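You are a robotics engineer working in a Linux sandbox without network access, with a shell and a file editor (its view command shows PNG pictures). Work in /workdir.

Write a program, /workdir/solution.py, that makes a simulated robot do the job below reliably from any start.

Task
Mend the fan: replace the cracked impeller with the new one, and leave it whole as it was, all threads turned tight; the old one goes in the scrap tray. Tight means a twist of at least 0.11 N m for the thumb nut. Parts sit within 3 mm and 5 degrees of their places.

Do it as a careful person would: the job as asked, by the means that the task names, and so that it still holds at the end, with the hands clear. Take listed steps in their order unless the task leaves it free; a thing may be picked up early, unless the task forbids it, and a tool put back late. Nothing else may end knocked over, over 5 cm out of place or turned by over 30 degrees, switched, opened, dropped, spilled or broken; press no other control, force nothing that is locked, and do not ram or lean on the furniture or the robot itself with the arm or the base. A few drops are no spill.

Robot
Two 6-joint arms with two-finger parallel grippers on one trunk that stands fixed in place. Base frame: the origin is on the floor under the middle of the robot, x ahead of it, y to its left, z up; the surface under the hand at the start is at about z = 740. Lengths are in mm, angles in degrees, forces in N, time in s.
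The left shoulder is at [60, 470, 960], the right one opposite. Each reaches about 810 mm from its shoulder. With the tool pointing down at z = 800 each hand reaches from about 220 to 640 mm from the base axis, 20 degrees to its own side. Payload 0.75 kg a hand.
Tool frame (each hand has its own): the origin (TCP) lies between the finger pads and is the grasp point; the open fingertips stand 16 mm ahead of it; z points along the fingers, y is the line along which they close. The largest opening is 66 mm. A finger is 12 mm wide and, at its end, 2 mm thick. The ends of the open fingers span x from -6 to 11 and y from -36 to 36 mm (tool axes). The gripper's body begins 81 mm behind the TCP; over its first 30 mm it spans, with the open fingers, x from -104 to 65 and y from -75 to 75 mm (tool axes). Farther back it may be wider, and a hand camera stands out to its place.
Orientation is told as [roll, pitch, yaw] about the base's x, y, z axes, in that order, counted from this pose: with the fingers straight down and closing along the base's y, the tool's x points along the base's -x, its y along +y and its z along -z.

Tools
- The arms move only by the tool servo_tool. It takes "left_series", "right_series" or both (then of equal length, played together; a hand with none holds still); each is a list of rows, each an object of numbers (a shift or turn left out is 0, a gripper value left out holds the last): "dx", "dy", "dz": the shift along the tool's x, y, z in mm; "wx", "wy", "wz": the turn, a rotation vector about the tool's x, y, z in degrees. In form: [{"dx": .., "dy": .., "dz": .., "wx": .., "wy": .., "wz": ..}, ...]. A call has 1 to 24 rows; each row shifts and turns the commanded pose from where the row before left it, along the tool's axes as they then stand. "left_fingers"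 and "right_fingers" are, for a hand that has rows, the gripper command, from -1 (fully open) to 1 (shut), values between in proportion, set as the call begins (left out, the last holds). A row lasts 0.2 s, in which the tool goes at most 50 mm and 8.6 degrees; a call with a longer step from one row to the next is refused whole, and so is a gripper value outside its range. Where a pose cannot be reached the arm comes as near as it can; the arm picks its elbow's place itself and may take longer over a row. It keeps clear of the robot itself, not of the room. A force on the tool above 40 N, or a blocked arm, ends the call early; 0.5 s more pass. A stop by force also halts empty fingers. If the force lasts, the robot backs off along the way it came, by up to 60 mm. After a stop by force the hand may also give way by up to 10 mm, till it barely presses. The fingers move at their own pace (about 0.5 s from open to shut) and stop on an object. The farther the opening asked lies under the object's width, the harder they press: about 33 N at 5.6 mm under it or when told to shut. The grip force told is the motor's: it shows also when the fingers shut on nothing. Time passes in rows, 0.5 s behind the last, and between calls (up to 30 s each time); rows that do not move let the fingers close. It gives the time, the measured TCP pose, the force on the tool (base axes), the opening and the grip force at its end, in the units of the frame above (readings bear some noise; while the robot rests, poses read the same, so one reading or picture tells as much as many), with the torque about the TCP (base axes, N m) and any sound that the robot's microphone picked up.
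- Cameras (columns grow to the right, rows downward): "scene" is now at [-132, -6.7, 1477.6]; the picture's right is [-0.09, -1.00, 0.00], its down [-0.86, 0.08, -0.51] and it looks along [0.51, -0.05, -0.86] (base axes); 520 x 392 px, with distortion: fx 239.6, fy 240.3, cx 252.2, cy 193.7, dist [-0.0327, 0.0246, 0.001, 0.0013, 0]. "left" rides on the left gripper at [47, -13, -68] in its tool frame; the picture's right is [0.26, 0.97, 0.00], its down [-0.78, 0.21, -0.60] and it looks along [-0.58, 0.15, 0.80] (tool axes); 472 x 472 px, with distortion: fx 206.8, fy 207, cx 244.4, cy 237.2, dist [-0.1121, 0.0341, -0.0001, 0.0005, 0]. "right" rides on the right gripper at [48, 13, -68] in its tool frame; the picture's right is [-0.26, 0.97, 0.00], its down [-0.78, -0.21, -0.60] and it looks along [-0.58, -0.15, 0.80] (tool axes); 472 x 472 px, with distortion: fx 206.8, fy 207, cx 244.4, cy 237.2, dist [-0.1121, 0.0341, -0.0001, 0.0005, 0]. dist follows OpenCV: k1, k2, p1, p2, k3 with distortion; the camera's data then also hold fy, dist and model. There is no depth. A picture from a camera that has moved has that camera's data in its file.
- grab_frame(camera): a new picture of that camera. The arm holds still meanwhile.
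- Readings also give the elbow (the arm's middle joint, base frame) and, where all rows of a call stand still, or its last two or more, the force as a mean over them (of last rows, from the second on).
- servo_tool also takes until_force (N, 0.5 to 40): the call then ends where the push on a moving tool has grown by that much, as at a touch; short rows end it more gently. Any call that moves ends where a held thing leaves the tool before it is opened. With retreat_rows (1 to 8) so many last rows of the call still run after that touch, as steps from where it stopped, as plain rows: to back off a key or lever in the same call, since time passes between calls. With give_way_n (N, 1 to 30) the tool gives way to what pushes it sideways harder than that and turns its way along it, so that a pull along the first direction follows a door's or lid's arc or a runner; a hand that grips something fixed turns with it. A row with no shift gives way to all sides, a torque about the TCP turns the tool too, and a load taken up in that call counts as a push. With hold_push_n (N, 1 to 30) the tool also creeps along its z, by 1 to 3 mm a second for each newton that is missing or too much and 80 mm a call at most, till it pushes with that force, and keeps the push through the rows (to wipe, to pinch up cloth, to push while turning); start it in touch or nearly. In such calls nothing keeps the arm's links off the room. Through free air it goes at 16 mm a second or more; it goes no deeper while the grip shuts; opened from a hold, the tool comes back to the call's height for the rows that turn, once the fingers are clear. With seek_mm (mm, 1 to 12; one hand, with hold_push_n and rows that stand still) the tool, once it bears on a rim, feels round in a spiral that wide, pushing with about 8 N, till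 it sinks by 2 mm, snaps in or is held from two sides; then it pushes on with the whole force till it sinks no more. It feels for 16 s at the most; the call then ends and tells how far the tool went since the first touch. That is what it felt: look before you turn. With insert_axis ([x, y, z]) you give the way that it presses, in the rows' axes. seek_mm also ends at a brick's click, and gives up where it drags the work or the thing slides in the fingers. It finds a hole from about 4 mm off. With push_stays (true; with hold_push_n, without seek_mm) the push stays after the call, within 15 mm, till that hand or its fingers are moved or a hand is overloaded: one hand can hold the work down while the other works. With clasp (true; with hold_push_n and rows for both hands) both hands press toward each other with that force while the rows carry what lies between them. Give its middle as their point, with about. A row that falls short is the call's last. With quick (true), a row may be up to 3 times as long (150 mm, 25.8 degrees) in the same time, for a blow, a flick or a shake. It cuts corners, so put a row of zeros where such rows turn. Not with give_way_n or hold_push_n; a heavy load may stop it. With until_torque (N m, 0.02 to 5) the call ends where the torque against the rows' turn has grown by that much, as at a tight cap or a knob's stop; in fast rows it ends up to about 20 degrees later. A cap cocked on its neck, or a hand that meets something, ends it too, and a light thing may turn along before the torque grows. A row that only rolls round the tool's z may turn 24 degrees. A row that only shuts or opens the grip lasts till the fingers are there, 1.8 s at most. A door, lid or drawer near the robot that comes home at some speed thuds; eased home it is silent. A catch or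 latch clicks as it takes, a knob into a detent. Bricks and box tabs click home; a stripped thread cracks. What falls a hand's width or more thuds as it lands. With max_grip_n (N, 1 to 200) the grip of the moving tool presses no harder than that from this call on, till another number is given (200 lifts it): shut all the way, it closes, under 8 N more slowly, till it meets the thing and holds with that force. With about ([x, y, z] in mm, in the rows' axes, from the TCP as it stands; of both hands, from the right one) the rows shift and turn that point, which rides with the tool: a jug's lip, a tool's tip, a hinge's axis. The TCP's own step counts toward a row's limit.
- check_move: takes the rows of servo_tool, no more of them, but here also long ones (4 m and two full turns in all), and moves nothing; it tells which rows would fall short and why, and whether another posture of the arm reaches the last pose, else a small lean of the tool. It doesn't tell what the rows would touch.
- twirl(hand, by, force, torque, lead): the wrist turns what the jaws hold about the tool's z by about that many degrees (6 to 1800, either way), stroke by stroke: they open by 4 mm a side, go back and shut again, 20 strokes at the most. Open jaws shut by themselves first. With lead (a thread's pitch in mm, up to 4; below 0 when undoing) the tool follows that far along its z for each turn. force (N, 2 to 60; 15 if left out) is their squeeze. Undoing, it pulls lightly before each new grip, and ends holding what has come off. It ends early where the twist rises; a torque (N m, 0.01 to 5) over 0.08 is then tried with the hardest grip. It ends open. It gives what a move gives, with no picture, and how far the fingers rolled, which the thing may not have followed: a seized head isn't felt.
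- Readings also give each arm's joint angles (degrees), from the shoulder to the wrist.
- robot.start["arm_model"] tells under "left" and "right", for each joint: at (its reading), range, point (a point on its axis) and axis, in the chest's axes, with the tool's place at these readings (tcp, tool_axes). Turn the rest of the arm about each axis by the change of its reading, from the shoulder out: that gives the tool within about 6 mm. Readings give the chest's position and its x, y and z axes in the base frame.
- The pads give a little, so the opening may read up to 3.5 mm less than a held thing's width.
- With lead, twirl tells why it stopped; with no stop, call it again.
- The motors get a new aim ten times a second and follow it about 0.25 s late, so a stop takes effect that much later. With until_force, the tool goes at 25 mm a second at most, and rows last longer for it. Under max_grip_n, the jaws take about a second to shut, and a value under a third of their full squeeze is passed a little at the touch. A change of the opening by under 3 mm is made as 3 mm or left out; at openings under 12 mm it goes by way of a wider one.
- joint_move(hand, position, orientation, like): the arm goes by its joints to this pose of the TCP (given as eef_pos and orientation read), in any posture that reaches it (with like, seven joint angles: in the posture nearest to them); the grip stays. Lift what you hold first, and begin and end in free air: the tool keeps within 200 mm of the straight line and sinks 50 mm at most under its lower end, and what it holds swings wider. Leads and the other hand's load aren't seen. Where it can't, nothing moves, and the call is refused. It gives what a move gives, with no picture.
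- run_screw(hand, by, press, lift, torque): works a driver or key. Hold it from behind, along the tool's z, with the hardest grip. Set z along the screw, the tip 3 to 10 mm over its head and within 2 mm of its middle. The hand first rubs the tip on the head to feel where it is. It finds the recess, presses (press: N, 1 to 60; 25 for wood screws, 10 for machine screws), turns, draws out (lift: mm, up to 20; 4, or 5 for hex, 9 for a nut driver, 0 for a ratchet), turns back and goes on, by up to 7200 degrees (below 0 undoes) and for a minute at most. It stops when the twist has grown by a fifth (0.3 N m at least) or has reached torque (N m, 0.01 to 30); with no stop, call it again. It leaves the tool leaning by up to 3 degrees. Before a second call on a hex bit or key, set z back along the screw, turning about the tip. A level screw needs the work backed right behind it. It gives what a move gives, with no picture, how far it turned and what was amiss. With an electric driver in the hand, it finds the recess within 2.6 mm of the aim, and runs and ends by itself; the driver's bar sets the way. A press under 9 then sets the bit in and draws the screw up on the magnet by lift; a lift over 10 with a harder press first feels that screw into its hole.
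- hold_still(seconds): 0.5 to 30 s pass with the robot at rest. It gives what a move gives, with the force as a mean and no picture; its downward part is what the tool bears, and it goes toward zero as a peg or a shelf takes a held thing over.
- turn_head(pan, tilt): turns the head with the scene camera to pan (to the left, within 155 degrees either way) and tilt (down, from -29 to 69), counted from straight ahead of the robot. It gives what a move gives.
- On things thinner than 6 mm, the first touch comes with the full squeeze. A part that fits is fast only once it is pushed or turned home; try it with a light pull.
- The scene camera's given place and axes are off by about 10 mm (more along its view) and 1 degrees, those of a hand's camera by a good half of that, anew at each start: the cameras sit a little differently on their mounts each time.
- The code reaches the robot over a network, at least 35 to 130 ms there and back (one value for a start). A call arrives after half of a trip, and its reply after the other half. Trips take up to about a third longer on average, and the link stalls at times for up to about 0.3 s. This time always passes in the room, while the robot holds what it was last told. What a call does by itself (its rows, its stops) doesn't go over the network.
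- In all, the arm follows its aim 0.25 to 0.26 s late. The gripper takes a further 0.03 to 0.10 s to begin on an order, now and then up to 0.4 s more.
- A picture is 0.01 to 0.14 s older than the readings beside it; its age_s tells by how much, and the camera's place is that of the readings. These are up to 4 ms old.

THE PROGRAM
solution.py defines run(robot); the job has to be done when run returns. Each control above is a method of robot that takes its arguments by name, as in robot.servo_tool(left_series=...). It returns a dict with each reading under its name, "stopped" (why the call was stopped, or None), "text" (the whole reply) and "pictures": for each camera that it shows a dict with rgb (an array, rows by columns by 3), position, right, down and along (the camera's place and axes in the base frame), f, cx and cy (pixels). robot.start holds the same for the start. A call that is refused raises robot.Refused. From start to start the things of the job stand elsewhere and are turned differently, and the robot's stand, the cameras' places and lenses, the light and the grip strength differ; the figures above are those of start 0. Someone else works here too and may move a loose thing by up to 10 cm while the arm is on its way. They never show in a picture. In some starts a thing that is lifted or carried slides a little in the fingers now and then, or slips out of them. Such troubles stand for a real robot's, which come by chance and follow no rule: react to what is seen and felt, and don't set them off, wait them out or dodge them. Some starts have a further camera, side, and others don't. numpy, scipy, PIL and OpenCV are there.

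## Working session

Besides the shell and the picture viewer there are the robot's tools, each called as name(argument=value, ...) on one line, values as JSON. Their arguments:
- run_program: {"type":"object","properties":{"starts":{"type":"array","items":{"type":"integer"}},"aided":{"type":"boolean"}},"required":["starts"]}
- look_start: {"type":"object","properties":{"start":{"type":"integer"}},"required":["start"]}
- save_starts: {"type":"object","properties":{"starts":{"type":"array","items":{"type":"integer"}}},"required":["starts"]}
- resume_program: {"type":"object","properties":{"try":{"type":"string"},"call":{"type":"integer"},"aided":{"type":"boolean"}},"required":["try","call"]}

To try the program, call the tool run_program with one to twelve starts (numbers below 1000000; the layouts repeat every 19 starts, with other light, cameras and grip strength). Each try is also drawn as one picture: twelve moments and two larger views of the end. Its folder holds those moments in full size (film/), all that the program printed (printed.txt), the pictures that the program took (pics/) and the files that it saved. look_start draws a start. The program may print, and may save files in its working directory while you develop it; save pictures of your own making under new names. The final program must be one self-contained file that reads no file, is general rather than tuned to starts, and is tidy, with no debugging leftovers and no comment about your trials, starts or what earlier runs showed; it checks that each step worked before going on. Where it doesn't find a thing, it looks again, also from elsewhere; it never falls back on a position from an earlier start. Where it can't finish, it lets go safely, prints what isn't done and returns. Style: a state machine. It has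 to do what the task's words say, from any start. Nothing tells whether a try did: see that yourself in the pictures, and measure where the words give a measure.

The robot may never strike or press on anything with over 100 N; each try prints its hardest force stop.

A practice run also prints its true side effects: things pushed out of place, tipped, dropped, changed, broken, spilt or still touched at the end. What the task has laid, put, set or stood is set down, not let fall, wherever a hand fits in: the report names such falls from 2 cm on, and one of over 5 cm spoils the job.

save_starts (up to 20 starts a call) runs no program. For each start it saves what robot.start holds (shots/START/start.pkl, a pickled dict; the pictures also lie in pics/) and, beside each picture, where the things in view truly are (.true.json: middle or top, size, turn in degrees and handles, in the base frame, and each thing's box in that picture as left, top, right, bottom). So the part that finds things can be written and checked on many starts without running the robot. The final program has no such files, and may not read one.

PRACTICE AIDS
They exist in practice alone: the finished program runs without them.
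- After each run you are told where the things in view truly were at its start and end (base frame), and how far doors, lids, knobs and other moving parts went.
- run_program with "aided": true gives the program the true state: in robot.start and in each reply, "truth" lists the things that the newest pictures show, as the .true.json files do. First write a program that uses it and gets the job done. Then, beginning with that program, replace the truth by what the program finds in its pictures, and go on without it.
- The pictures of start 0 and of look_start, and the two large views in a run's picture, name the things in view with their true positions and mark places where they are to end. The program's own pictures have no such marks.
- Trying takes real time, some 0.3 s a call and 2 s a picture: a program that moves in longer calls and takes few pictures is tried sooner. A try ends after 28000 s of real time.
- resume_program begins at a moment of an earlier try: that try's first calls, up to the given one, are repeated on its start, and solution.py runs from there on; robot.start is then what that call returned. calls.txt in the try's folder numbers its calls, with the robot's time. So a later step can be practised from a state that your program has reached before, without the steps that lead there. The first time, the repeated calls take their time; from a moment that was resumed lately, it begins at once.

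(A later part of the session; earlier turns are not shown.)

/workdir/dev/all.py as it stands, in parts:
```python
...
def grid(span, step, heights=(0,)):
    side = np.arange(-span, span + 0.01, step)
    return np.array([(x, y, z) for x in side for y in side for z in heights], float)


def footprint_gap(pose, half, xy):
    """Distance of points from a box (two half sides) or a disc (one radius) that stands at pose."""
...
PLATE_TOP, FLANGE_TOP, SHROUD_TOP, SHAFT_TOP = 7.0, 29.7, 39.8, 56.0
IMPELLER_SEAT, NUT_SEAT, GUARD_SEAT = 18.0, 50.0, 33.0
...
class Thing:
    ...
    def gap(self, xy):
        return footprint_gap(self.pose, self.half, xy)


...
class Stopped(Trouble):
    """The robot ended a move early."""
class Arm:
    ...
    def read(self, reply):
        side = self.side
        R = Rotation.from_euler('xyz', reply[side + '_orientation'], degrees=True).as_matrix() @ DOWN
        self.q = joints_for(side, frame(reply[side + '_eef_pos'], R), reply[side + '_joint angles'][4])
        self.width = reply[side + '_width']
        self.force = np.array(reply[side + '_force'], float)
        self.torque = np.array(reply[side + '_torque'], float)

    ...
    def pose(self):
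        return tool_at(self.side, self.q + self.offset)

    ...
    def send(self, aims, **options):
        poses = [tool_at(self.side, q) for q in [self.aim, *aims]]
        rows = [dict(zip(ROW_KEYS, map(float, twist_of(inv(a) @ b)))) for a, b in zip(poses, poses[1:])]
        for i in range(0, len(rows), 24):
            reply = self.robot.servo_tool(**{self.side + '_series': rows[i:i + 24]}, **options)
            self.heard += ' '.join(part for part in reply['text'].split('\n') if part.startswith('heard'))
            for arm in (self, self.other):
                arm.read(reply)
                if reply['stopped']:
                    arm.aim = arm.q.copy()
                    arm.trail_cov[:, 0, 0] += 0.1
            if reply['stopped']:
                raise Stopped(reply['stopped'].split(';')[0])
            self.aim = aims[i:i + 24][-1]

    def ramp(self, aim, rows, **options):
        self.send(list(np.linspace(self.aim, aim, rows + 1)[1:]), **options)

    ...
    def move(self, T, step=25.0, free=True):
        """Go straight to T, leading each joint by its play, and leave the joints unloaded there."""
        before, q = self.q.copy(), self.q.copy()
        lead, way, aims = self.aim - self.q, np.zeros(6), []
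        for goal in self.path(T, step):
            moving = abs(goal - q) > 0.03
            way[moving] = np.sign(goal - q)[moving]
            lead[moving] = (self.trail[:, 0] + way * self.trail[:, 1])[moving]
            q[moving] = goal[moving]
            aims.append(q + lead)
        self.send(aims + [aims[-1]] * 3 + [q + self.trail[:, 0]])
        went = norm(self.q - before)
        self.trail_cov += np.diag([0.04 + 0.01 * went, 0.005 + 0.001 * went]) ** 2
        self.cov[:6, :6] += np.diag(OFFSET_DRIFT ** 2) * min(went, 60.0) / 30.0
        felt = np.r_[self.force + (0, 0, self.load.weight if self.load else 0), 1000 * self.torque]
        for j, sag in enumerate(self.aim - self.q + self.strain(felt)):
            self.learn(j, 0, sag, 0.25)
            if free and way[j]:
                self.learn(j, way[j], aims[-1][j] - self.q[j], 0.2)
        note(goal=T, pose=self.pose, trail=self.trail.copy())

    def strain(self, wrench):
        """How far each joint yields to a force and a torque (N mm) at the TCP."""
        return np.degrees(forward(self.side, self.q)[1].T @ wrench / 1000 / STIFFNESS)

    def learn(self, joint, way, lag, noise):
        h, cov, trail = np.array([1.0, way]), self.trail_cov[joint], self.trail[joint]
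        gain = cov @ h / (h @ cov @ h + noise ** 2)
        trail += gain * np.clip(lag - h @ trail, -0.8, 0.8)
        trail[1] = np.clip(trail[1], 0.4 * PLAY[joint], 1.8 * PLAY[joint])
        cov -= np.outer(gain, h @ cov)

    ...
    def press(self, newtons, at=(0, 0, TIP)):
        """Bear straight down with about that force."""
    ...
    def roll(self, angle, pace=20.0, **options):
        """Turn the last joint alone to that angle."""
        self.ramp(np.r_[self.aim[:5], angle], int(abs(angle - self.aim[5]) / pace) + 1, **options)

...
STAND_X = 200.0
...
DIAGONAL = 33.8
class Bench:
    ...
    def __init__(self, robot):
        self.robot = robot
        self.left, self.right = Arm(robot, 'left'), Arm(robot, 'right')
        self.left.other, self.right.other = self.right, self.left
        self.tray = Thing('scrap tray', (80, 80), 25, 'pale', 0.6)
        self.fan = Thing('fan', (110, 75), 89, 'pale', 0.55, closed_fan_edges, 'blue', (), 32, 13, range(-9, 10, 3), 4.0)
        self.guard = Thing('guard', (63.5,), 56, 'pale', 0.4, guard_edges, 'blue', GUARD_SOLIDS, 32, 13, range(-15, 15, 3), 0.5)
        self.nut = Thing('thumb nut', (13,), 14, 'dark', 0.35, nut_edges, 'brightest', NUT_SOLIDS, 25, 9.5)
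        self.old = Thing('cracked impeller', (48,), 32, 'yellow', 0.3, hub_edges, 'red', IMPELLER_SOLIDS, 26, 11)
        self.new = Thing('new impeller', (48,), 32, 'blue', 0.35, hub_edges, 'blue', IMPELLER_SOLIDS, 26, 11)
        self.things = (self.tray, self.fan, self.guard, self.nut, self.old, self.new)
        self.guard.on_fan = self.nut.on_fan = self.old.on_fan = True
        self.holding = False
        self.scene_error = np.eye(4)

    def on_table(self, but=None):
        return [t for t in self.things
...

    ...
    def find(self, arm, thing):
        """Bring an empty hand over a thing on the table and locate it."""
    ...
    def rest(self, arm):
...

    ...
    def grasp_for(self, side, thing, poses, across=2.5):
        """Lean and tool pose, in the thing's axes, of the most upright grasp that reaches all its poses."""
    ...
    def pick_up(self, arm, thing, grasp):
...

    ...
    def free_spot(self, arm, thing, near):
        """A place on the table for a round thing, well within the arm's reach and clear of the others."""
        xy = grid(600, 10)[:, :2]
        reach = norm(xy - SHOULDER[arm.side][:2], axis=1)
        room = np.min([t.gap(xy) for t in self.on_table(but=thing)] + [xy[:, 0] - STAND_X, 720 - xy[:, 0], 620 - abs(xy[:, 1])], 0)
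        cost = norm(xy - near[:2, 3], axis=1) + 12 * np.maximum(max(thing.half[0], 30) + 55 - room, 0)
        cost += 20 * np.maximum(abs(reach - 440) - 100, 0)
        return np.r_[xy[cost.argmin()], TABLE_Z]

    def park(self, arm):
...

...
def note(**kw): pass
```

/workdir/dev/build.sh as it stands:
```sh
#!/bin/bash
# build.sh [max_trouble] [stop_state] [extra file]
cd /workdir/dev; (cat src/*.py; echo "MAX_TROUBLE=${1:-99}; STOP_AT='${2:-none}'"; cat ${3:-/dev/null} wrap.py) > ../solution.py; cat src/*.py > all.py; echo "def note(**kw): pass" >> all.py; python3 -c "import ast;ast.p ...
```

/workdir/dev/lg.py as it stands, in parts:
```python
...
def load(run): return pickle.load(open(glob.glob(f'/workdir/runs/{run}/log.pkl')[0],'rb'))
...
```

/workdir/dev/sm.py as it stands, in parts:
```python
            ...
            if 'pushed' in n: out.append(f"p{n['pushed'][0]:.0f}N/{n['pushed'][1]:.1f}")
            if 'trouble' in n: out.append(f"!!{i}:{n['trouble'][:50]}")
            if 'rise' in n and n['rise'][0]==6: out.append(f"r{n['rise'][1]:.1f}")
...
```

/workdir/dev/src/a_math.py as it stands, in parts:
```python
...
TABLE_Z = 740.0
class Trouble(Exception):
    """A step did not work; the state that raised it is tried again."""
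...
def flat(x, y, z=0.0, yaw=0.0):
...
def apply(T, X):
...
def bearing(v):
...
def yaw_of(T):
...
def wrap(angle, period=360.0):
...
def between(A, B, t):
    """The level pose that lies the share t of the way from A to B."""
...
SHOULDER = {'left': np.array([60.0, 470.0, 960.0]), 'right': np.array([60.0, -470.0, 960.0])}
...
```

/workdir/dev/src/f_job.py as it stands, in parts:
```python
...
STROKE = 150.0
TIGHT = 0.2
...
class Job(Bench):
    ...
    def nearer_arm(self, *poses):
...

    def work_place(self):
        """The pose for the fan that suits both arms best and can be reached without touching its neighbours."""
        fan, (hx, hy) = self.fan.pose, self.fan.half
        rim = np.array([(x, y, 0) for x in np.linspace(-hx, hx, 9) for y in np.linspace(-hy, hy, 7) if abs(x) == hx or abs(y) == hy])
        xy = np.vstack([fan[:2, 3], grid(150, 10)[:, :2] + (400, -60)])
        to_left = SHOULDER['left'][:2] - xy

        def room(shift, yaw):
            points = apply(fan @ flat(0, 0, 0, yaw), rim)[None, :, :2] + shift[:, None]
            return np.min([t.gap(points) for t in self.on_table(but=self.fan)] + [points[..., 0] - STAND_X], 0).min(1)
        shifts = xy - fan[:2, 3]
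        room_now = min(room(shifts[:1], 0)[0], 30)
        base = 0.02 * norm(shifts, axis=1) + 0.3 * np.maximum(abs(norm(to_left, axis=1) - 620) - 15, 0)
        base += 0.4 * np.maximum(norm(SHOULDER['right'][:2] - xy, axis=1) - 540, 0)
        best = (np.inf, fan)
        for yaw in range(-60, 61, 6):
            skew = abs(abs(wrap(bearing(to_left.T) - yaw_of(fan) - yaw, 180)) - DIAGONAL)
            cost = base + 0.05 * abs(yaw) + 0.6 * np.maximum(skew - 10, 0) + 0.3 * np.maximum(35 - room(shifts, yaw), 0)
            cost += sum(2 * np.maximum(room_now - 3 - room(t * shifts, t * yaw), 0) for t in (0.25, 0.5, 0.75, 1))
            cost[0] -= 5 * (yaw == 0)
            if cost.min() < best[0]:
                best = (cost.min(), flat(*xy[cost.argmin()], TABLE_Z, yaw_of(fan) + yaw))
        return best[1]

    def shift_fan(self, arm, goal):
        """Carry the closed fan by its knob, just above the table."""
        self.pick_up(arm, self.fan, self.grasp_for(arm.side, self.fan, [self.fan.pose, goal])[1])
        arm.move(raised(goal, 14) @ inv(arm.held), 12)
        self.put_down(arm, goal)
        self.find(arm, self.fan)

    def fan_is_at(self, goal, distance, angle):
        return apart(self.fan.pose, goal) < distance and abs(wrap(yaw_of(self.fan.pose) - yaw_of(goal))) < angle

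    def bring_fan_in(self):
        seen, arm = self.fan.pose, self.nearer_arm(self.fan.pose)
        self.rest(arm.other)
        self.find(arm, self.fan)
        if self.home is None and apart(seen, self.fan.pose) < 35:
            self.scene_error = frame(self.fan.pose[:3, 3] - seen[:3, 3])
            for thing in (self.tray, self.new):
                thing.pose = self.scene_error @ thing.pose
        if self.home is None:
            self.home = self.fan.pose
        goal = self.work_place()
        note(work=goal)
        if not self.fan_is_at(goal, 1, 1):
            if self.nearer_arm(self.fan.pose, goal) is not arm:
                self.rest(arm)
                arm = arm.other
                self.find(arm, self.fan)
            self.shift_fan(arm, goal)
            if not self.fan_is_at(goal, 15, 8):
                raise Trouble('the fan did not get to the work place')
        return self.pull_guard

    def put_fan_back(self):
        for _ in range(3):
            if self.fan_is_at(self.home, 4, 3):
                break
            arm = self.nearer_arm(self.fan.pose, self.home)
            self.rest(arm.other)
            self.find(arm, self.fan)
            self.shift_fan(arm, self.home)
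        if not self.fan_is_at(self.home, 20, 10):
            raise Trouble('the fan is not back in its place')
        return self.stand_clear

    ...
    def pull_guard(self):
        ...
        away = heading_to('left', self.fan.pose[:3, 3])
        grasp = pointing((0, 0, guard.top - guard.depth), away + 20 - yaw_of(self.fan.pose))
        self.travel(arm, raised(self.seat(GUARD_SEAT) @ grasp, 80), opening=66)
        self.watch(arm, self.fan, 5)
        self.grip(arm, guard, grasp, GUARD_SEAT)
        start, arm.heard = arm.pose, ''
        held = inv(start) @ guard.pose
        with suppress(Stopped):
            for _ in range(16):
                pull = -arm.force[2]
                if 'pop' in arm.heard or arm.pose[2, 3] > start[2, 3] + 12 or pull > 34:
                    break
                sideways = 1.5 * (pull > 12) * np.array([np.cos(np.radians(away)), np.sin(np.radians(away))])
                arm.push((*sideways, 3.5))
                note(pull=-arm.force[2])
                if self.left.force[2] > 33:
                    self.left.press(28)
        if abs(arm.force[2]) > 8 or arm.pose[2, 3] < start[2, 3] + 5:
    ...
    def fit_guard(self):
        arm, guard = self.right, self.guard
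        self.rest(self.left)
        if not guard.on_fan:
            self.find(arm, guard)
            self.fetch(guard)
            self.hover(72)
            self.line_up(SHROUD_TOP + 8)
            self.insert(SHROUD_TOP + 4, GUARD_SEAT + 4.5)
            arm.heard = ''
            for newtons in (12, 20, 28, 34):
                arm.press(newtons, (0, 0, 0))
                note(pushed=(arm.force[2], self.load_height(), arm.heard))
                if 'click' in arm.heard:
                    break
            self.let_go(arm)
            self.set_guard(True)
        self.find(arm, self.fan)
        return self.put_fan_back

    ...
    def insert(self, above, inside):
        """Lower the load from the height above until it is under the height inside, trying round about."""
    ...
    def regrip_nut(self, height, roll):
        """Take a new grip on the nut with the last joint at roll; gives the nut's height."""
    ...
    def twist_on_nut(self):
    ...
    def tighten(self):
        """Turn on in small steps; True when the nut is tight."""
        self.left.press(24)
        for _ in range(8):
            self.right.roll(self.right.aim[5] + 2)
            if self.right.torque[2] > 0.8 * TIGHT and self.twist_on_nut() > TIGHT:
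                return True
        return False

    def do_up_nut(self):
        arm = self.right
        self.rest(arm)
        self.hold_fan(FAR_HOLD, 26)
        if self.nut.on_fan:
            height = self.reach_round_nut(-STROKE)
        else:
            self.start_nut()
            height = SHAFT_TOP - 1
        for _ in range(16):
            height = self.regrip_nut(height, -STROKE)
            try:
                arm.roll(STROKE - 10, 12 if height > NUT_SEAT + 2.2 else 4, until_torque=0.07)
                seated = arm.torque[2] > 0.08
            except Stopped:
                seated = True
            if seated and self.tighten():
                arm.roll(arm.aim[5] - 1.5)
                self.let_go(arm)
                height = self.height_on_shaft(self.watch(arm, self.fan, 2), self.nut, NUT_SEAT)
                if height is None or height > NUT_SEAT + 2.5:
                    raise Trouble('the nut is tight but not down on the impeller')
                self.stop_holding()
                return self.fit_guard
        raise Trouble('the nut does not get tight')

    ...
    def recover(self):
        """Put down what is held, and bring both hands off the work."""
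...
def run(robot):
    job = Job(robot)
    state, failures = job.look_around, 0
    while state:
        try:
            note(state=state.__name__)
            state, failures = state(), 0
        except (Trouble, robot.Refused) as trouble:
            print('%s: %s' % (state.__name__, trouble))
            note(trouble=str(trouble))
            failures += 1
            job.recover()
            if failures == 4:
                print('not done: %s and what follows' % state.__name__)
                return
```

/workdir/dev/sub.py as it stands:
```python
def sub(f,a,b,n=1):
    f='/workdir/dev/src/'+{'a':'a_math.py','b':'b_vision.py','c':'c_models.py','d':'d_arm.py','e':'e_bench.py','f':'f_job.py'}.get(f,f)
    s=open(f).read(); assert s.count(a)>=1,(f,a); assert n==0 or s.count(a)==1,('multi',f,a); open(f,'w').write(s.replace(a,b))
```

```bash
cd /workdir/dev && python3 - <<'E'
from sub import sub
sub('d','''                if reply['stopped']:
                    arm.aim = arm.q.copy()
                    arm.trail_cov[:, 0, 0] += 0.1
            if reply['stopped']:
                raise Stopped(reply['stopped'].split(';')[0])
            self.aim = aims[i:i + 24][-1]
''','''                if reply['stopped'] or abs(arm.felt_sag() - arm.trail[:, 0])[:3].max() > 1.3:
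                    note(resync=(arm.side, arm.felt_sag() - arm.trail[:, 0]))
                    arm.aim = arm.aim - arm.felt_sag() + arm.trail[:, 0]
            if reply['stopped']:
                raise Stopped(reply['stopped'].split(';')[0])
            if 'would meet' in reply['text']:
                raise Trouble('the %s arm would meet the robot' % self.side)
''')
sub('d','''            self.heard += ' '.join(part for part in reply['text'].split('\\n') if part.startswith('heard'))
''','''            self.aim = aims[i:i + 24][-1]
            self.heard += ' '.join(part for part in reply['text'].split('\\n') if part.startswith('heard'))
''')
sub('d','''        felt = np.r_[self.force + (0, 0, self.load.weight if self.load else 0), 1000 * self.torque]
        for j, sag in enumerate(self.aim - self.q + self.strain(felt)):
''','''        for j, sag in enumerate(self.felt_sag()):
''')
sub('d','''    def learn(self''','''    def felt_sag(self):
        """How far each aim lies from its joint, beyond what the motor's torque accounts for."""
        weight = self.load.weight if self.load else 0
        return self.aim - self.q + self.strain(np.r_[self.force + (0, 0, weight), 1000 * self.torque])

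    def learn(self''')
sub('e','''        room = np.min([t.gap(xy) for t in self.on_table(but=thing)] + [xy[:, 0] - STAND_X, 720 - xy[:, 0], 620 - abs(xy[:, 1])], 0)
''','''        gaps = [t.gap(xy) for t in self.on_table(but=thing)] + [footprint_gap(pose, self.fan.half, xy) for pose in self.fan_way]
        own_side = (xy[:, 1] - self.fan.pose[1, 3]) * np.sign(SHOULDER[arm.side][1])
        room = np.min(gaps + [xy[:, 0] - STAND_X, 720 - xy[:, 0], 620 - abs(xy[:, 1]), own_side], 0)
''')
sub('e',"        self.holding = False\n        self.scene_error","        self.holding = False\n        self.fan_way = []\n        self.scene_error")
s=open('src/f_job.py').read(); a=s.index('    def work_place'); b=s.index('    def shift_fan')
s=s[:a]+'''    def work_place(self):
        """The pose for the fan that suits both arms best and can be reached without touching the tray."""
        fan, (hx, hy) = self.fan.pose, self.fan.half
        rim = np.array([(x, y, 0) for x in np.linspace(-hx, hx, 9) for y in np.linspace(-hy, hy, 7) if abs(x) == hx or abs(y) == hy])
        xy = np.vstack([fan[:2, 3], grid(100, 10)[:, :2] + (400, -60)])
        shifts, to_left = xy - fan[:2, 3], SHOULDER['left'][:2] - xy

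        def room(shift, yaw):
            return self.tray.gap(apply(fan @ flat(0, 0, 0, yaw), rim)[None, :, :2] + shift[:, None]).min(1)
        room_now = min(room(shifts[:1], 0)[0], 30)
        base = 0.02 * norm(shifts, axis=1) + 0.3 * np.maximum(abs(norm(to_left, axis=1) - 625) - 12, 0)
        base += 0.4 * np.maximum(norm(SHOULDER['right'][:2] - xy, axis=1) - 540, 0) + np.maximum(380 - xy[:, 0], 0)
        best = (np.inf, fan)
        for yaw in range(-60, 61, 6):
            skew = abs(abs(wrap(bearing(to_left.T) - yaw_of(fan) - yaw, 180)) - DIAGONAL)
            cost = base + 0.05 * abs(yaw) + 0.6 * np.maximum(skew - 10, 0) + 0.3 * np.maximum(35 - room(shifts, yaw), 0)
            cost += sum(2 * np.maximum(room_now - 3 - room(t * shifts, t * yaw), 0) for t in (0.25, 0.5, 0.75, 1))
            cost[0] -= 5 * (yaw == 0)
            if cost.min() < best[0]:
                best = (cost.min(), flat(*xy[cost.argmin()], TABLE_Z, yaw_of(fan) + yaw))
        return best[1]

    def clear_way(self, goal):
        """Move the new impeller aside if the fan would come too near it on its way to goal."""
        new = self.new
        self.fan_way = [between(self.fan.pose, goal, t) for t in np.linspace(0, 1, 6)]
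        gaps = [footprint_gap(pose, self.fan.half, new.pose[:2, 3]) - new.half[0] for pose in self.fan_way]
        if not new.on_fan and min(gaps) < min(gaps[0] - 2, 35):
            self.rest(self.left)
            self.find(self.right, new)
            self.pick_up(self.right, new, self.grasp_for('right', new, [new.pose])[1])
            self.park(self.right)

'''+s[b:]
open('src/f_job.py','w').write(s)
sub('f','''            if self.nearer_arm(self.fan.pose, goal) is not arm:
                self.rest(arm)
                arm = arm.other
                self.find(arm, self.fan)
            self.shift_fan(arm, goal)
''','''            self.clear_way(goal)
            self.shift_fan(goal)
''')
sub('f','''    def shift_fan(self, arm, goal):
        """Carry the closed fan by its knob, just above the table."""
''','''    def shift_fan(self, goal):
        """Carry the closed fan by its knob, just above the table."""
        arm = self.nearer_arm(self.fan.pose, goal)
        self.rest(arm.other)
        self.find(arm, self.fan)
''')
sub('f','''            arm = self.nearer_arm(self.fan.pose, self.home)
            self.rest(arm.other)
            self.find(arm, self.fan)
            self.shift_fan(arm, self.home)
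''','''            self.shift_fan(self.home)
''')
sub('f',"if self.fan_is_at(self.home, 4, 3):","if self.fan_is_at(self.home, 8, 3):")
sub('f','''                raise Trouble('the fan did not get to the work place')
''','''                raise Trouble('the fan did not get to the work place')
        self.fan_way = []
''')
sub('f','''        """Turn on in small steps; True when the nut is tight."""
        self.left.press(24)
        for _ in range(8):
            self.right.roll(self.right.aim[5] + 2)
            if self.right.torque[2] > 0.8 * TIGHT and self.twist_on_nut() > TIGHT:
                return True
        return False
''','''        """Turn on in small steps; gives the greatest twist that the nut took."""
        arm, most = self.right, 0.0
        self.left.press(24)
        for _ in range(15):
            if most < TIGHT and arm.aim[5] < STROKE + 15:
                arm.roll(arm.aim[5] + 2.5)
                if arm.torque[2] > max(most, 0.12):
                    most = max(most, self.twist_on_nut())
        return most
''')
sub('f','''        for _ in range(16):
            height = self.regrip_nut(height, -STROKE)''','''        wanted = TIGHT
        for _ in range(16):
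            height = self.regrip_nut(height, -STROKE)''')
sub('f','''            if seated and self.tighten():
''','''            if seated and self.tighten() < wanted:
                wanted = max(wanted - 0.025, 0.15)
            elif seated:
''')
sub('f','''            self.insert(SHROUD_TOP + 4, GUARD_SEAT + 4.5)
            arm.heard = ''
            for newtons in (12, 20, 28, 34):
''','''            arm.heard = ''
            self.insert(SHROUD_TOP + 4, GUARD_SEAT + 4.5)
            for newtons in (12, 20, 26, 31, 35):
''')
sub('f',"if 'click' in arm.heard:","if 'snap' in arm.heard:")
sub('f','''            failures += 1
            job.recover()
''','''            failures += 1
            with suppress(Trouble, robot.Refused):
                job.recover()
''')
E
sed -i "s/if 'trouble' in n:/if 'resync' in n and not r.get('stopped') and norm(n['resync'][1][:3])>2.5: low.append(f\"{i}:sync\")\n            if 'trouble' in n:/" sm.py
./build.sh 3; python3 plan.py | cut -c1-80
```

```text
0 (380.0 -80.0 740.0 y-104.0) turn 42 dL 636 dR 504 skew 10 gap new 159 [  -0.  
1 (410.0 -60.0 740.0 y-85.0) turn -18 dL 635 dR 539 skew -5 gap new 91 [  -0.   
2 (406.0 -72.0 740.0 y-103.0) turn 0 dL 643 dR 527 skew 12 gap new 150 [  -0.   
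3 (390.0 -50.0 740.0 y-99.0) turn 12 dL 616 dR 534 skew 8 gap new 4 [  -1.    7.
4 (410.0 -60.0 740.0 y-83.0) turn 0 dL 635 dR 539 skew -7 gap new 136 [  -0.   1
5 (410.0 -60.0 740.0 y-87.0) turn 0 dL 635 dR 539 skew -3 gap new 51 [  -0.   10
6 (410.0 -60.0 740.0 y-100.0) turn 12 dL 635 dR 539 skew 10 gap new 80 [  -0.   
7 (387.0 -54.0 740.0 y-92.0) turn 0 dL 618 dR 529 skew 0 gap new 34 [  -1.    7.
8 (410.0 -60.0 740.0 y-89.0) turn 0 dL 635 dR 539 skew -1 gap new 112 [  -0.   1
9 (410.0 -60.0 740.0 y-98.0) turn 0 dL 635 dR 539 skew 8 gap new -15 [  -0.   10
10 (410.0 -60.0 740.0 y-99.0) turn 42 dL 635 dR 539 skew 9 gap new 211 [  -0.   
11 (380.0 -80.0 740.0 y-103.0) turn 12 dL 636 dR 504 skew 9 gap new 131 [  -0.  
12 (380.0 -80.0 740.0 y-87.0) turn -6 dL 636 dR 504 skew -7 gap new 60 [  -0.   
13 (390.0 -50.0 740.0 y-30.0) turn 0 dL 616 dR 534 skew -6 gap new 51 [  -1.    
14 (380.0 -80.0 740.0 y164.0) turn -42 dL 636 dR 504 skew 10 gap new 212 [  -0. 
15 (390.0 -50.0 740.0 y-26.0) turn 0 dL 616 dR 534 skew -2 gap new 18 [  -1.    
16 (390.0 -50.0 740.0 y-85.0) turn 0 dL 616 dR 534 skew -6 gap new 4 [  -1.    7
17 (410.0 -60.0 740.0 y-98.0) turn 24 dL 635 dR 539 skew 8 gap new 106 [  -0.   
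18 (390.0 -50.0 740.0 y-30.0) turn 24 dL 616 dR 534 skew -6 gap new -21 [  -1.  
```

```bash
cd /workdir/dev && ls; wc -l src/*.py wrap.py; cat build.sh; ls /workdir; ls /workdir/runs 2>/dev/null | tail -30
```

```text
all.py
an1.py
an2.py
an3.py
an4.py
an5.py
an6.py
arm.py
base.py
build.sh
cams.py
core.py
core2.py
ff.py
fing.pkl
fing1.py
fing2.py
fing3.py
h1.py
h2.py
jj.py
k1.py
k2.py
k3.py
lg.py
logw.py
mont.py
mount.pkl
op.py
ortho.py
ov.py
plan.py
q1.py
q2.py
r1.py
r2.py
resume.py
s1.py
sm.py
src
sub.py
t1.py
top.py
tw.py
vis0.py
wrap.py
x1.py
x10.py
x2.py
x3.py
x4.py
x5.py
x6.py
x7.py
x8.py
x9.py
  149 src/a_math.py
  228 src/b_vision.py
   93 src/c_models.py
  228 src/d_arm.py
  252 src/e_bench.py
  428 src/f_job.py
   38 wrap.py
 1416 total
#!/bin/bash
# build.sh [max_trouble] [stop_state] [extra file]
cd /workdir/dev; (cat src/*.py; echo "MAX_TROUBLE=${1:-99}; STOP_AT='${2:-none}'"; cat ${3:-/dev/null} wrap.py) > ../solution.py; cat src/*.py > all.py; echo "def note(**kw): pass" >> all.py; python3 -c "import ast;ast.parse(open('/workdir/solution.py').read())"; python3 -m pyflakes all.py 2>/dev/null
dev
pics
runs
shots
solution.py
start0
007_start0
008_start0
009_start0
010_start0
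011_start0
012_start0
013_start0
013_start1
013_start2
014_start0
015_start0
016_start0
017_start0
017_start1
017_start2
017_start3
018_start0
018_start1
018_start2
018_start3
018_start4
018_start5
019_start0
019_start1
019_start14
019_start16
019_start2
019_start3
019_start5
019_start7
```

```bash
cd /workdir/dev && cat src/f_job.py
```

```text
# ---------------------------------------------------------------- the job

STROKE = 150.0
TIGHT = 0.2
OFFSETS = [(0.0, 0.0)] + [(r * np.cos(a), r * np.sin(a)) for r, n in ((1.5, 6), (3.0, 8)) for a in np.arange(n) * 2 * np.pi / n]


class Job(Bench):
    """The states of the job. Each checks its own result and returns the next state."""

    def __init__(self, robot):
        super().__init__(robot)
        self.home = None
        self.calibrated = set()

    def look_around(self):
        for arm in (self.left, self.right):
            if arm not in self.calibrated:
                if not arm.calibrate():
                    self.travel(arm, reaching(arm.side, SHOULDER[arm.side] * (1, 0.6, 1) + (380, 0, -30)), opening=66)
                    if not arm.calibrate():
                        raise Trouble('the %s camera does not show its fingers' % arm.side)
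                self.calibrated.add(arm)
        self.survey([self.tray, self.fan, self.new])
        return self.bring_fan_in

    # the fan is moved to where both hands can work on it, and back at the end

    def nearer_arm(self, *poses):
        return min((self.right, self.left), key=lambda arm: max(stretch(arm.side, pose @ frame(R=DOWN)) for pose in poses))

    def work_place(self):
        """The pose for the fan that suits both arms best and can be reached without touching the tray."""
        fan, (hx, hy) = self.fan.pose, self.fan.half
        rim = np.array([(x, y, 0) for x in np.linspace(-hx, hx, 9) for y in np.linspace(-hy, hy, 7) if abs(x) == hx or abs(y) == hy])
        xy = np.vstack([fan[:2, 3], grid(100, 10)[:, :2] + (400, -60)])
        shifts, to_left = xy - fan[:2, 3], SHOULDER['left'][:2] - xy

        def room(shift, yaw):
            return self.tray.gap(apply(fan @ flat(0, 0, 0, yaw), rim)[None, :, :2] + shift[:, None]).min(1)
        room_now = min(room(shifts[:1], 0)[0], 30)
        base = 0.02 * norm(shifts, axis=1) + 0.3 * np.maximum(abs(norm(to_left, axis=1) - 625) - 12, 0)
        base += 0.4 * np.maximum(norm(SHOULDER['right'][:2] - xy, axis=1) - 540, 0) + np.maximum(380 - xy[:, 0], 0)
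        best = (np.inf, fan)
        for yaw in range(-60, 61, 6):
            skew = abs(abs(wrap(bearing(to_left.T) - yaw_of(fan) - yaw, 180)) - DIAGONAL)
            cost = base + 0.05 * abs(yaw) + 0.6 * np.maximum(skew - 10, 0) + 0.3 * np.maximum(35 - room(shifts, yaw), 0)
            cost += sum(2 * np.maximum(room_now - 3 - room(t * shifts, t * yaw), 0) for t in (0.25, 0.5, 0.75, 1))
            cost[0] -= 5 * (yaw == 0)
            if cost.min() < best[0]:
                best = (cost.min(), flat(*xy[cost.argmin()], TABLE_Z, yaw_of(fan) + yaw))
        return best[1]

    def clear_way(self, goal):
        """Move the new impeller aside if the fan would come too near it on its way to goal."""
        new = self.new
        self.fan_way = [between(self.fan.pose, goal, t) for t in np.linspace(0, 1, 6)]
        gaps = [footprint_gap(pose, self.fan.half, new.pose[:2, 3]) - new.half[0] for pose in self.fan_way]
        if not new.on_fan and min(gaps) < min(gaps[0] - 2, 35):
            self.rest(self.left)
            self.find(self.right, new)
            self.pick_up(self.right, new, self.grasp_for('right', new, [new.pose])[1])
            self.park(self.right)

    def shift_fan(self, goal):
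        """Carry the closed fan by its knob, just above the table."""
        arm = self.nearer_arm(self.fan.pose, goal)
        self.rest(arm.other)
        self.find(arm, self.fan)
        self.pick_up(arm, self.fan, self.grasp_for(arm.side, self.fan, [self.fan.pose, goal])[1])
        arm.move(raised(goal, 14) @ inv(arm.held), 12)
        self.put_down(arm, goal)
        self.find(arm, self.fan)

    def fan_is_at(self, goal, distance, angle):
        return apart(self.fan.pose, goal) < distance and abs(wrap(yaw_of(self.fan.pose) - yaw_of(goal))) < angle

    def bring_fan_in(self):
        seen, arm = self.fan.pose, self.nearer_arm(self.fan.pose)
        self.rest(arm.other)
        self.find(arm, self.fan)
        if self.home is None and apart(seen, self.fan.pose) < 35:
            self.scene_error = frame(self.fan.pose[:3, 3] - seen[:3, 3])
            for thing in (self.tray, self.new):
                thing.pose = self.scene_error @ thing.pose
        if self.home is None:
            self.home = self.fan.pose
        goal = self.work_place()
        note(work=goal)
        if not self.fan_is_at(goal, 1, 1):
            self.clear_way(goal)
            self.shift_fan(goal)
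            if not self.fan_is_at(goal, 15, 8):
                raise Trouble('the fan did not get to the work place')
        self.fan_way = []
        return self.pull_guard

    def put_fan_back(self):
        for _ in range(3):
            if self.fan_is_at(self.home, 8, 3):
                break
            self.shift_fan(self.home)
        if not self.fan_is_at(self.home, 20, 10):
            raise Trouble('the fan is not back in its place')
        return self.stand_clear

    def stand_clear(self):
        self.rest(self.right)
        self.rest(self.left)

    # the guard

    def pull_guard(self):
        arm, guard = self.right, self.guard
        if not guard.on_fan:
            return self.undo_nut
        self.rest(arm)
        self.hold_fan(NEAR_HOLD, 28)
        away = heading_to('left', self.fan.pose[:3, 3])
        grasp = pointing((0, 0, guard.top - guard.depth), away + 20 - yaw_of(self.fan.pose))
        self.travel(arm, raised(self.seat(GUARD_SEAT) @ grasp, 80), opening=66)
        self.watch(arm, self.fan, 5)
        self.grip(arm, guard, grasp, GUARD_SEAT)
        start, arm.heard = arm.pose, ''
        held = inv(start) @ guard.pose
        with suppress(Stopped):
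            for _ in range(16):
                pull = -arm.force[2]
                if 'pop' in arm.heard or arm.pose[2, 3] > start[2, 3] + 12 or pull > 34:
                    break
                sideways = 1.5 * (pull > 12) * np.array([np.cos(np.radians(away)), np.sin(np.radians(away))])
                arm.push((*sideways, 3.5))
                note(pull=-arm.force[2])
                if self.left.force[2] > 33:
                    self.left.press(28)
        if abs(arm.force[2]) > 8 or arm.pose[2, 3] < start[2, 3] + 5:
            raise Trouble('the guard does not come off')
        guard.pose = arm.pose @ held
        self.carry(arm, guard)
        self.set_guard(False)
        arm.move(raised(start, 44), 8)
        self.check_load(arm)
        self.park(arm)
        return self.undo_nut

    def fit_guard(self):
        arm, guard = self.right, self.guard
        self.rest(self.left)
        if not guard.on_fan:
            self.find(arm, guard)
            self.fetch(guard)
            self.hover(72)
            self.line_up(SHROUD_TOP + 8)
            arm.heard = ''
            self.insert(SHROUD_TOP + 4, GUARD_SEAT + 4.5)
            for newtons in (12, 20, 26, 31, 35):
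                arm.press(newtons, (0, 0, 0))
                note(pushed=(arm.force[2], self.load_height(), arm.heard))
                if 'snap' in arm.heard:
                    break
            self.let_go(arm)
            self.set_guard(True)
        self.find(arm, self.fan)
        return self.put_fan_back

    # lining a part up with the shaft

    def fetch(self, thing, across=2.5):
        """Pick up a thing just found, with the right hand upright; a far one is first brought nearer."""
        arm = self.right
        lean, grasp = self.grasp_for('right', thing, [thing.pose], across)
        if lean > 4:
            self.pick_up(arm, thing, grasp)
            self.park(arm)
            self.find(arm, thing)
            lean, grasp = self.grasp_for('right', thing, [thing.pose], across)
        self.pick_up(arm, thing, grasp)

    def load_height(self):
        return self.right.load_pose[2, 3] - TABLE_Z

    def over_shaft(self, height, offset=(0, 0)):
        """The right hand's pose with its load level over the shaft, its underside at that height."""
        arm = self.right
        yaw = yaw_of(self.fan.pose if arm.load is self.guard else arm.load_pose)
        return flat(*(self.fan.pose[:2, 3] + offset), TABLE_Z + height, yaw) @ inv(arm.held)

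    def hover(self, height):
        arm = self.right
        above = self.facing(arm, arm.load_pose, self.seat(height)[:3, 3]) @ inv(arm.held)
        self.travel(arm, self.over_shaft(height) if arm.load is self.guard else above)
        self.watch(arm, self.fan, 4)

    def line_up(self, height):
        arm = self.right
        arm.settle(self.over_shaft(height), across=1.5, point=arm.held[:3, 3])
        self.watch(arm, self.fan, 1)

    def insert(self, above, inside):
        """Lower the load from the height above until it is under the height inside, trying round about."""
        arm = self.right
        for offset in OFFSETS:
            arm.settle(self.over_shaft(above, offset), across=0.6, point=arm.held[:3, 3])
            arm.lower(self.over_shaft(inside - 4, offset), lag=3.0)
            self.check_load(arm)
            note(insert=(offset, self.load_height()))
            if self.load_height() < inside:
                return offset
            arm.move(self.over_shaft(above, offset), 4, free=False)
        raise Trouble('the %s does not go on' % arm.load.name)

    # the impellers

    def scrap_old(self):
        arm, old, tray = self.left, self.old, self.tray
        self.stop_holding()
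        self.rest(self.right)
        self.find(arm, tray)
        self.find(arm, self.fan if old.on_fan else old)
        source = self.seat(IMPELLER_SEAT) if old.on_fan else old.pose
        goal = self.facing(arm, source, tray.pose[:3, 3] + (0, 0, 4))
        grasp = self.grasp_for('left', old, [source, goal])[1]
        if old.on_fan:
            self.grip(arm, old, grasp, IMPELLER_SEAT)
            self.carry(arm, old)
            arm.move(raised(arm.pose, SHAFT_TOP - IMPELLER_SEAT + 12), 4, free=False)
            self.watch(arm, self.fan, 3)
        else:
            self.pick_up(arm, old, grasp)
        self.put_down(arm, goal)
        view = self.find(arm, tray)
        if not self.spot(view, arm.pose @ arm.mount, old, 120) or tray.gap(old.pose[:2, 3]) > -45:
            raise Trouble('the cracked impeller is not in the tray')
        return self.fit_new

    def fit_new(self):
        arm, new = self.right, self.new
        self.rest(self.left)
        self.find(arm, new)
        self.fetch(new)
        self.hover(SHAFT_TOP + 14)
        self.line_up(SHAFT_TOP + 6)
        offset = self.insert(SHAFT_TOP + 4, SHAFT_TOP - 7)
        arm.lower(self.over_shaft(IMPELLER_SEAT - 8, offset), lag=3.5, step=3.0)
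        note(down=self.load_height())
        self.let_go(arm)
        new.on_fan = True
        height = self.height_on_shaft(self.watch(arm, self.fan, 3), new, IMPELLER_SEAT)
        if height is None or height > IMPELLER_SEAT + 3:
            raise Trouble('the new impeller is not down on its seat')
        return self.do_up_nut

    def height_on_shaft(self, view, thing, about):
        """The height at which the right camera sees a part on the shaft, or None."""
        img = view.shade(thing.shade)
        T = inv(self.right.pose @ self.right.mount) @ self.seat(about)
        rough = search(view, img, T, thing.edges, grid(0, 1, np.arange(-8, 12, 0.5)))
        x, _, share = fit(view, img, lambda x: T @ frame(x), thing.edges, np.diag([0.4, 0.4, 5.0]) ** 2, rough[:3, 3], (2, 1.5))
        note(height=(thing.name, share, x + (0, 0, about)))
        return about + x[2] if share > 0.4 else None

    # the nut

    def nut_pose(self, height, roll):
        """The right hand upright on the shaft's axis, round the nut at that height, with its last joint at roll."""
        tip = self.seat(height + self.nut.top - self.nut.depth)[:3, 3]
        T = pointing(tip, heading_to('right', tip), across=0)
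        return T @ frame(R=turn((0, 0, roll - joints_for('right', T)[5])))

    def reach_round_nut(self, roll):
        """Bring the open right fingers round the nut on the shaft; gives the nut's height."""
        arm = self.right
        self.travel(arm, self.nut_pose(NUT_SEAT + 60, roll), opening=40)
        self.watch(arm, self.fan, 5)
        arm.settle(self.nut_pose(NUT_SEAT + 22, roll), across=1.5, along=3)
        height = self.height_on_shaft(self.watch(arm, self.fan, 1), self.nut, NUT_SEAT + 3)
        if height is None:
            raise Trouble('the nut is not on the shaft')
        if arm.lower(self.nut_pose(height + 1, roll), lag=3.5, step=6):
            raise Trouble('the fingers landed on something at the nut')
        return height

    def regrip_nut(self, height, roll):
        """Take a new grip on the nut with the last joint at roll; gives the nut's height."""
        arm = self.right
        if arm.width < 32:
            arm.slacken()
            arm.fingers(40)
            arm.slacken()
        arm.roll(roll)
        seen = self.height_on_shaft(self.watch(arm, self.fan, 1), self.nut, height)
        if seen is None:
            raise Trouble('the nut is not on the shaft')
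        height = max(seen, NUT_SEAT)
        arm.settle(self.nut_pose(height, roll), across=0.9)
        self.shut_on(arm, self.nut)
        return height

    def nut_is_free(self):
        """Pull lightly at the gripped nut; a free one is left lifted."""
        arm = self.right
        start = arm.pose
        for rise, least in ((6, 1.0), (9, 3.0), (12, 6.5)):
            arm.move(raised(start, rise), free=False)
            note(rise=(rise, arm.pose[2, 3] - start[2, 3], arm.force[2]))
            if arm.pose[2, 3] < start[2, 3] + least:
                arm.move(start, free=False)
                return False
        return True

    def undo_nut(self):
        arm, nut = self.right, self.nut
        if not nut.on_fan:
            return self.scrap_old
        self.hold_fan(FAR_HOLD, 26)
        height = self.reach_round_nut(STROKE)
        for _ in range(16):
            height = self.regrip_nut(height, STROKE)
            arm.roll(-STROKE)
            nut.pose = self.seat(height)
            self.carry(arm, nut)
            arm.load, nut.on_fan = None, True
            if height > SHAFT_TOP - 2.2 and self.nut_is_free():
                arm.load, nut.on_fan = nut, False
                arm.move(raised(arm.pose, 8), 8)
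                arm.roll(0)
                self.watch(arm, self.fan, 2)
                self.park(arm)
                return self.scrap_old
        raise Trouble('the nut does not come off')

    def start_nut(self):
        """Set the nut on the shaft and turn it until the thread holds it."""
        arm, nut = self.right, self.nut
        self.find(arm, nut)
        self.fetch(nut, across=0)
        self.hover(SHAFT_TOP + 16)
        for offset in OFFSETS[:7]:
            arm.roll(-STROKE)
            self.line_up(SHAFT_TOP + 6)
            arm.settle(self.over_shaft(SHAFT_TOP + 3.5, offset), across=0.6, point=arm.held[:3, 3])
            arm.lower(self.over_shaft(SHAFT_TOP - 8, offset), lag=2.0, step=1.5)
            note(insert=(offset, self.load_height()))
            arm.roll(STROKE, 12)
            self.check_load(arm)
            if not self.nut_is_free():
                arm.load, nut.on_fan = None, True
                return
        raise Trouble('the nut does not take the thread')

    def twist_on_nut(self):
        arm, readings = self.right, []
        for _ in range(3):
            arm.send([arm.aim])
            readings.append(arm.torque[2])
        note(twist=(np.mean(readings), arm.aim[5] - arm.q[5], arm.q[5]))
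        return np.mean(readings)

    def tighten(self):
        """Turn on in small steps; gives the greatest twist that the nut took."""
        arm, most = self.right, 0.0
        self.left.press(24)
        for _ in range(15):
            if most < TIGHT and arm.aim[5] < STROKE + 15:
                arm.roll(arm.aim[5] + 2.5)
                if arm.torque[2] > max(most, 0.12):
                    most = max(most, self.twist_on_nut())
        return most

    def do_up_nut(self):
        arm = self.right
        self.rest(arm)
        self.hold_fan(FAR_HOLD, 26)
        if self.nut.on_fan:
            height = self.reach_round_nut(-STROKE)
        else:
            self.start_nut()
            height = SHAFT_TOP - 1
        wanted = TIGHT
        for _ in range(16):
            height = self.regrip_nut(height, -STROKE)
            try:
                arm.roll(STROKE - 10, 12 if height > NUT_SEAT + 2.2 else 4, until_torque=0.07)
                seated = arm.torque[2] > 0.08
            except Stopped:
                seated = True
            if seated and self.tighten() < wanted:
                wanted = max(wanted - 0.025, 0.15)
            elif seated:
                arm.roll(arm.aim[5] - 1.5)
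                self.let_go(arm)
                height = self.height_on_shaft(self.watch(arm, self.fan, 2), self.nut, NUT_SEAT)
                if height is None or height > NUT_SEAT + 2.5:
                    raise Trouble('the nut is tight but not down on the impeller')
                self.stop_holding()
                return self.fit_guard
        raise Trouble('the nut does not get tight')

    # after trouble

    def recover(self):
        """Put down what is held, and bring both hands off the work."""
        for arm in (self.right, self.left):
            if arm.load and arm.width > arm.load.width - 7:
                self.park(arm)
            elif arm is self.left and self.holding:
                self.stop_holding()
            elif arm.load or arm.pose[2, 3] < CLEAR_Z:
                self.let_go(arm)


def run(robot):
    job = Job(robot)
    state, failures = job.look_around, 0
    while state:
        try:
            note(state=state.__name__)
            state, failures = state(), 0
        except (Trouble, robot.Refused) as trouble:
            print('%s: %s' % (state.__name__, trouble))
            note(trouble=str(trouble))
            failures += 1
            with suppress(Trouble, robot.Refused):
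                job.recover()
            if failures == 4:
                print('not done: %s and what follows' % state.__name__)
                return
```

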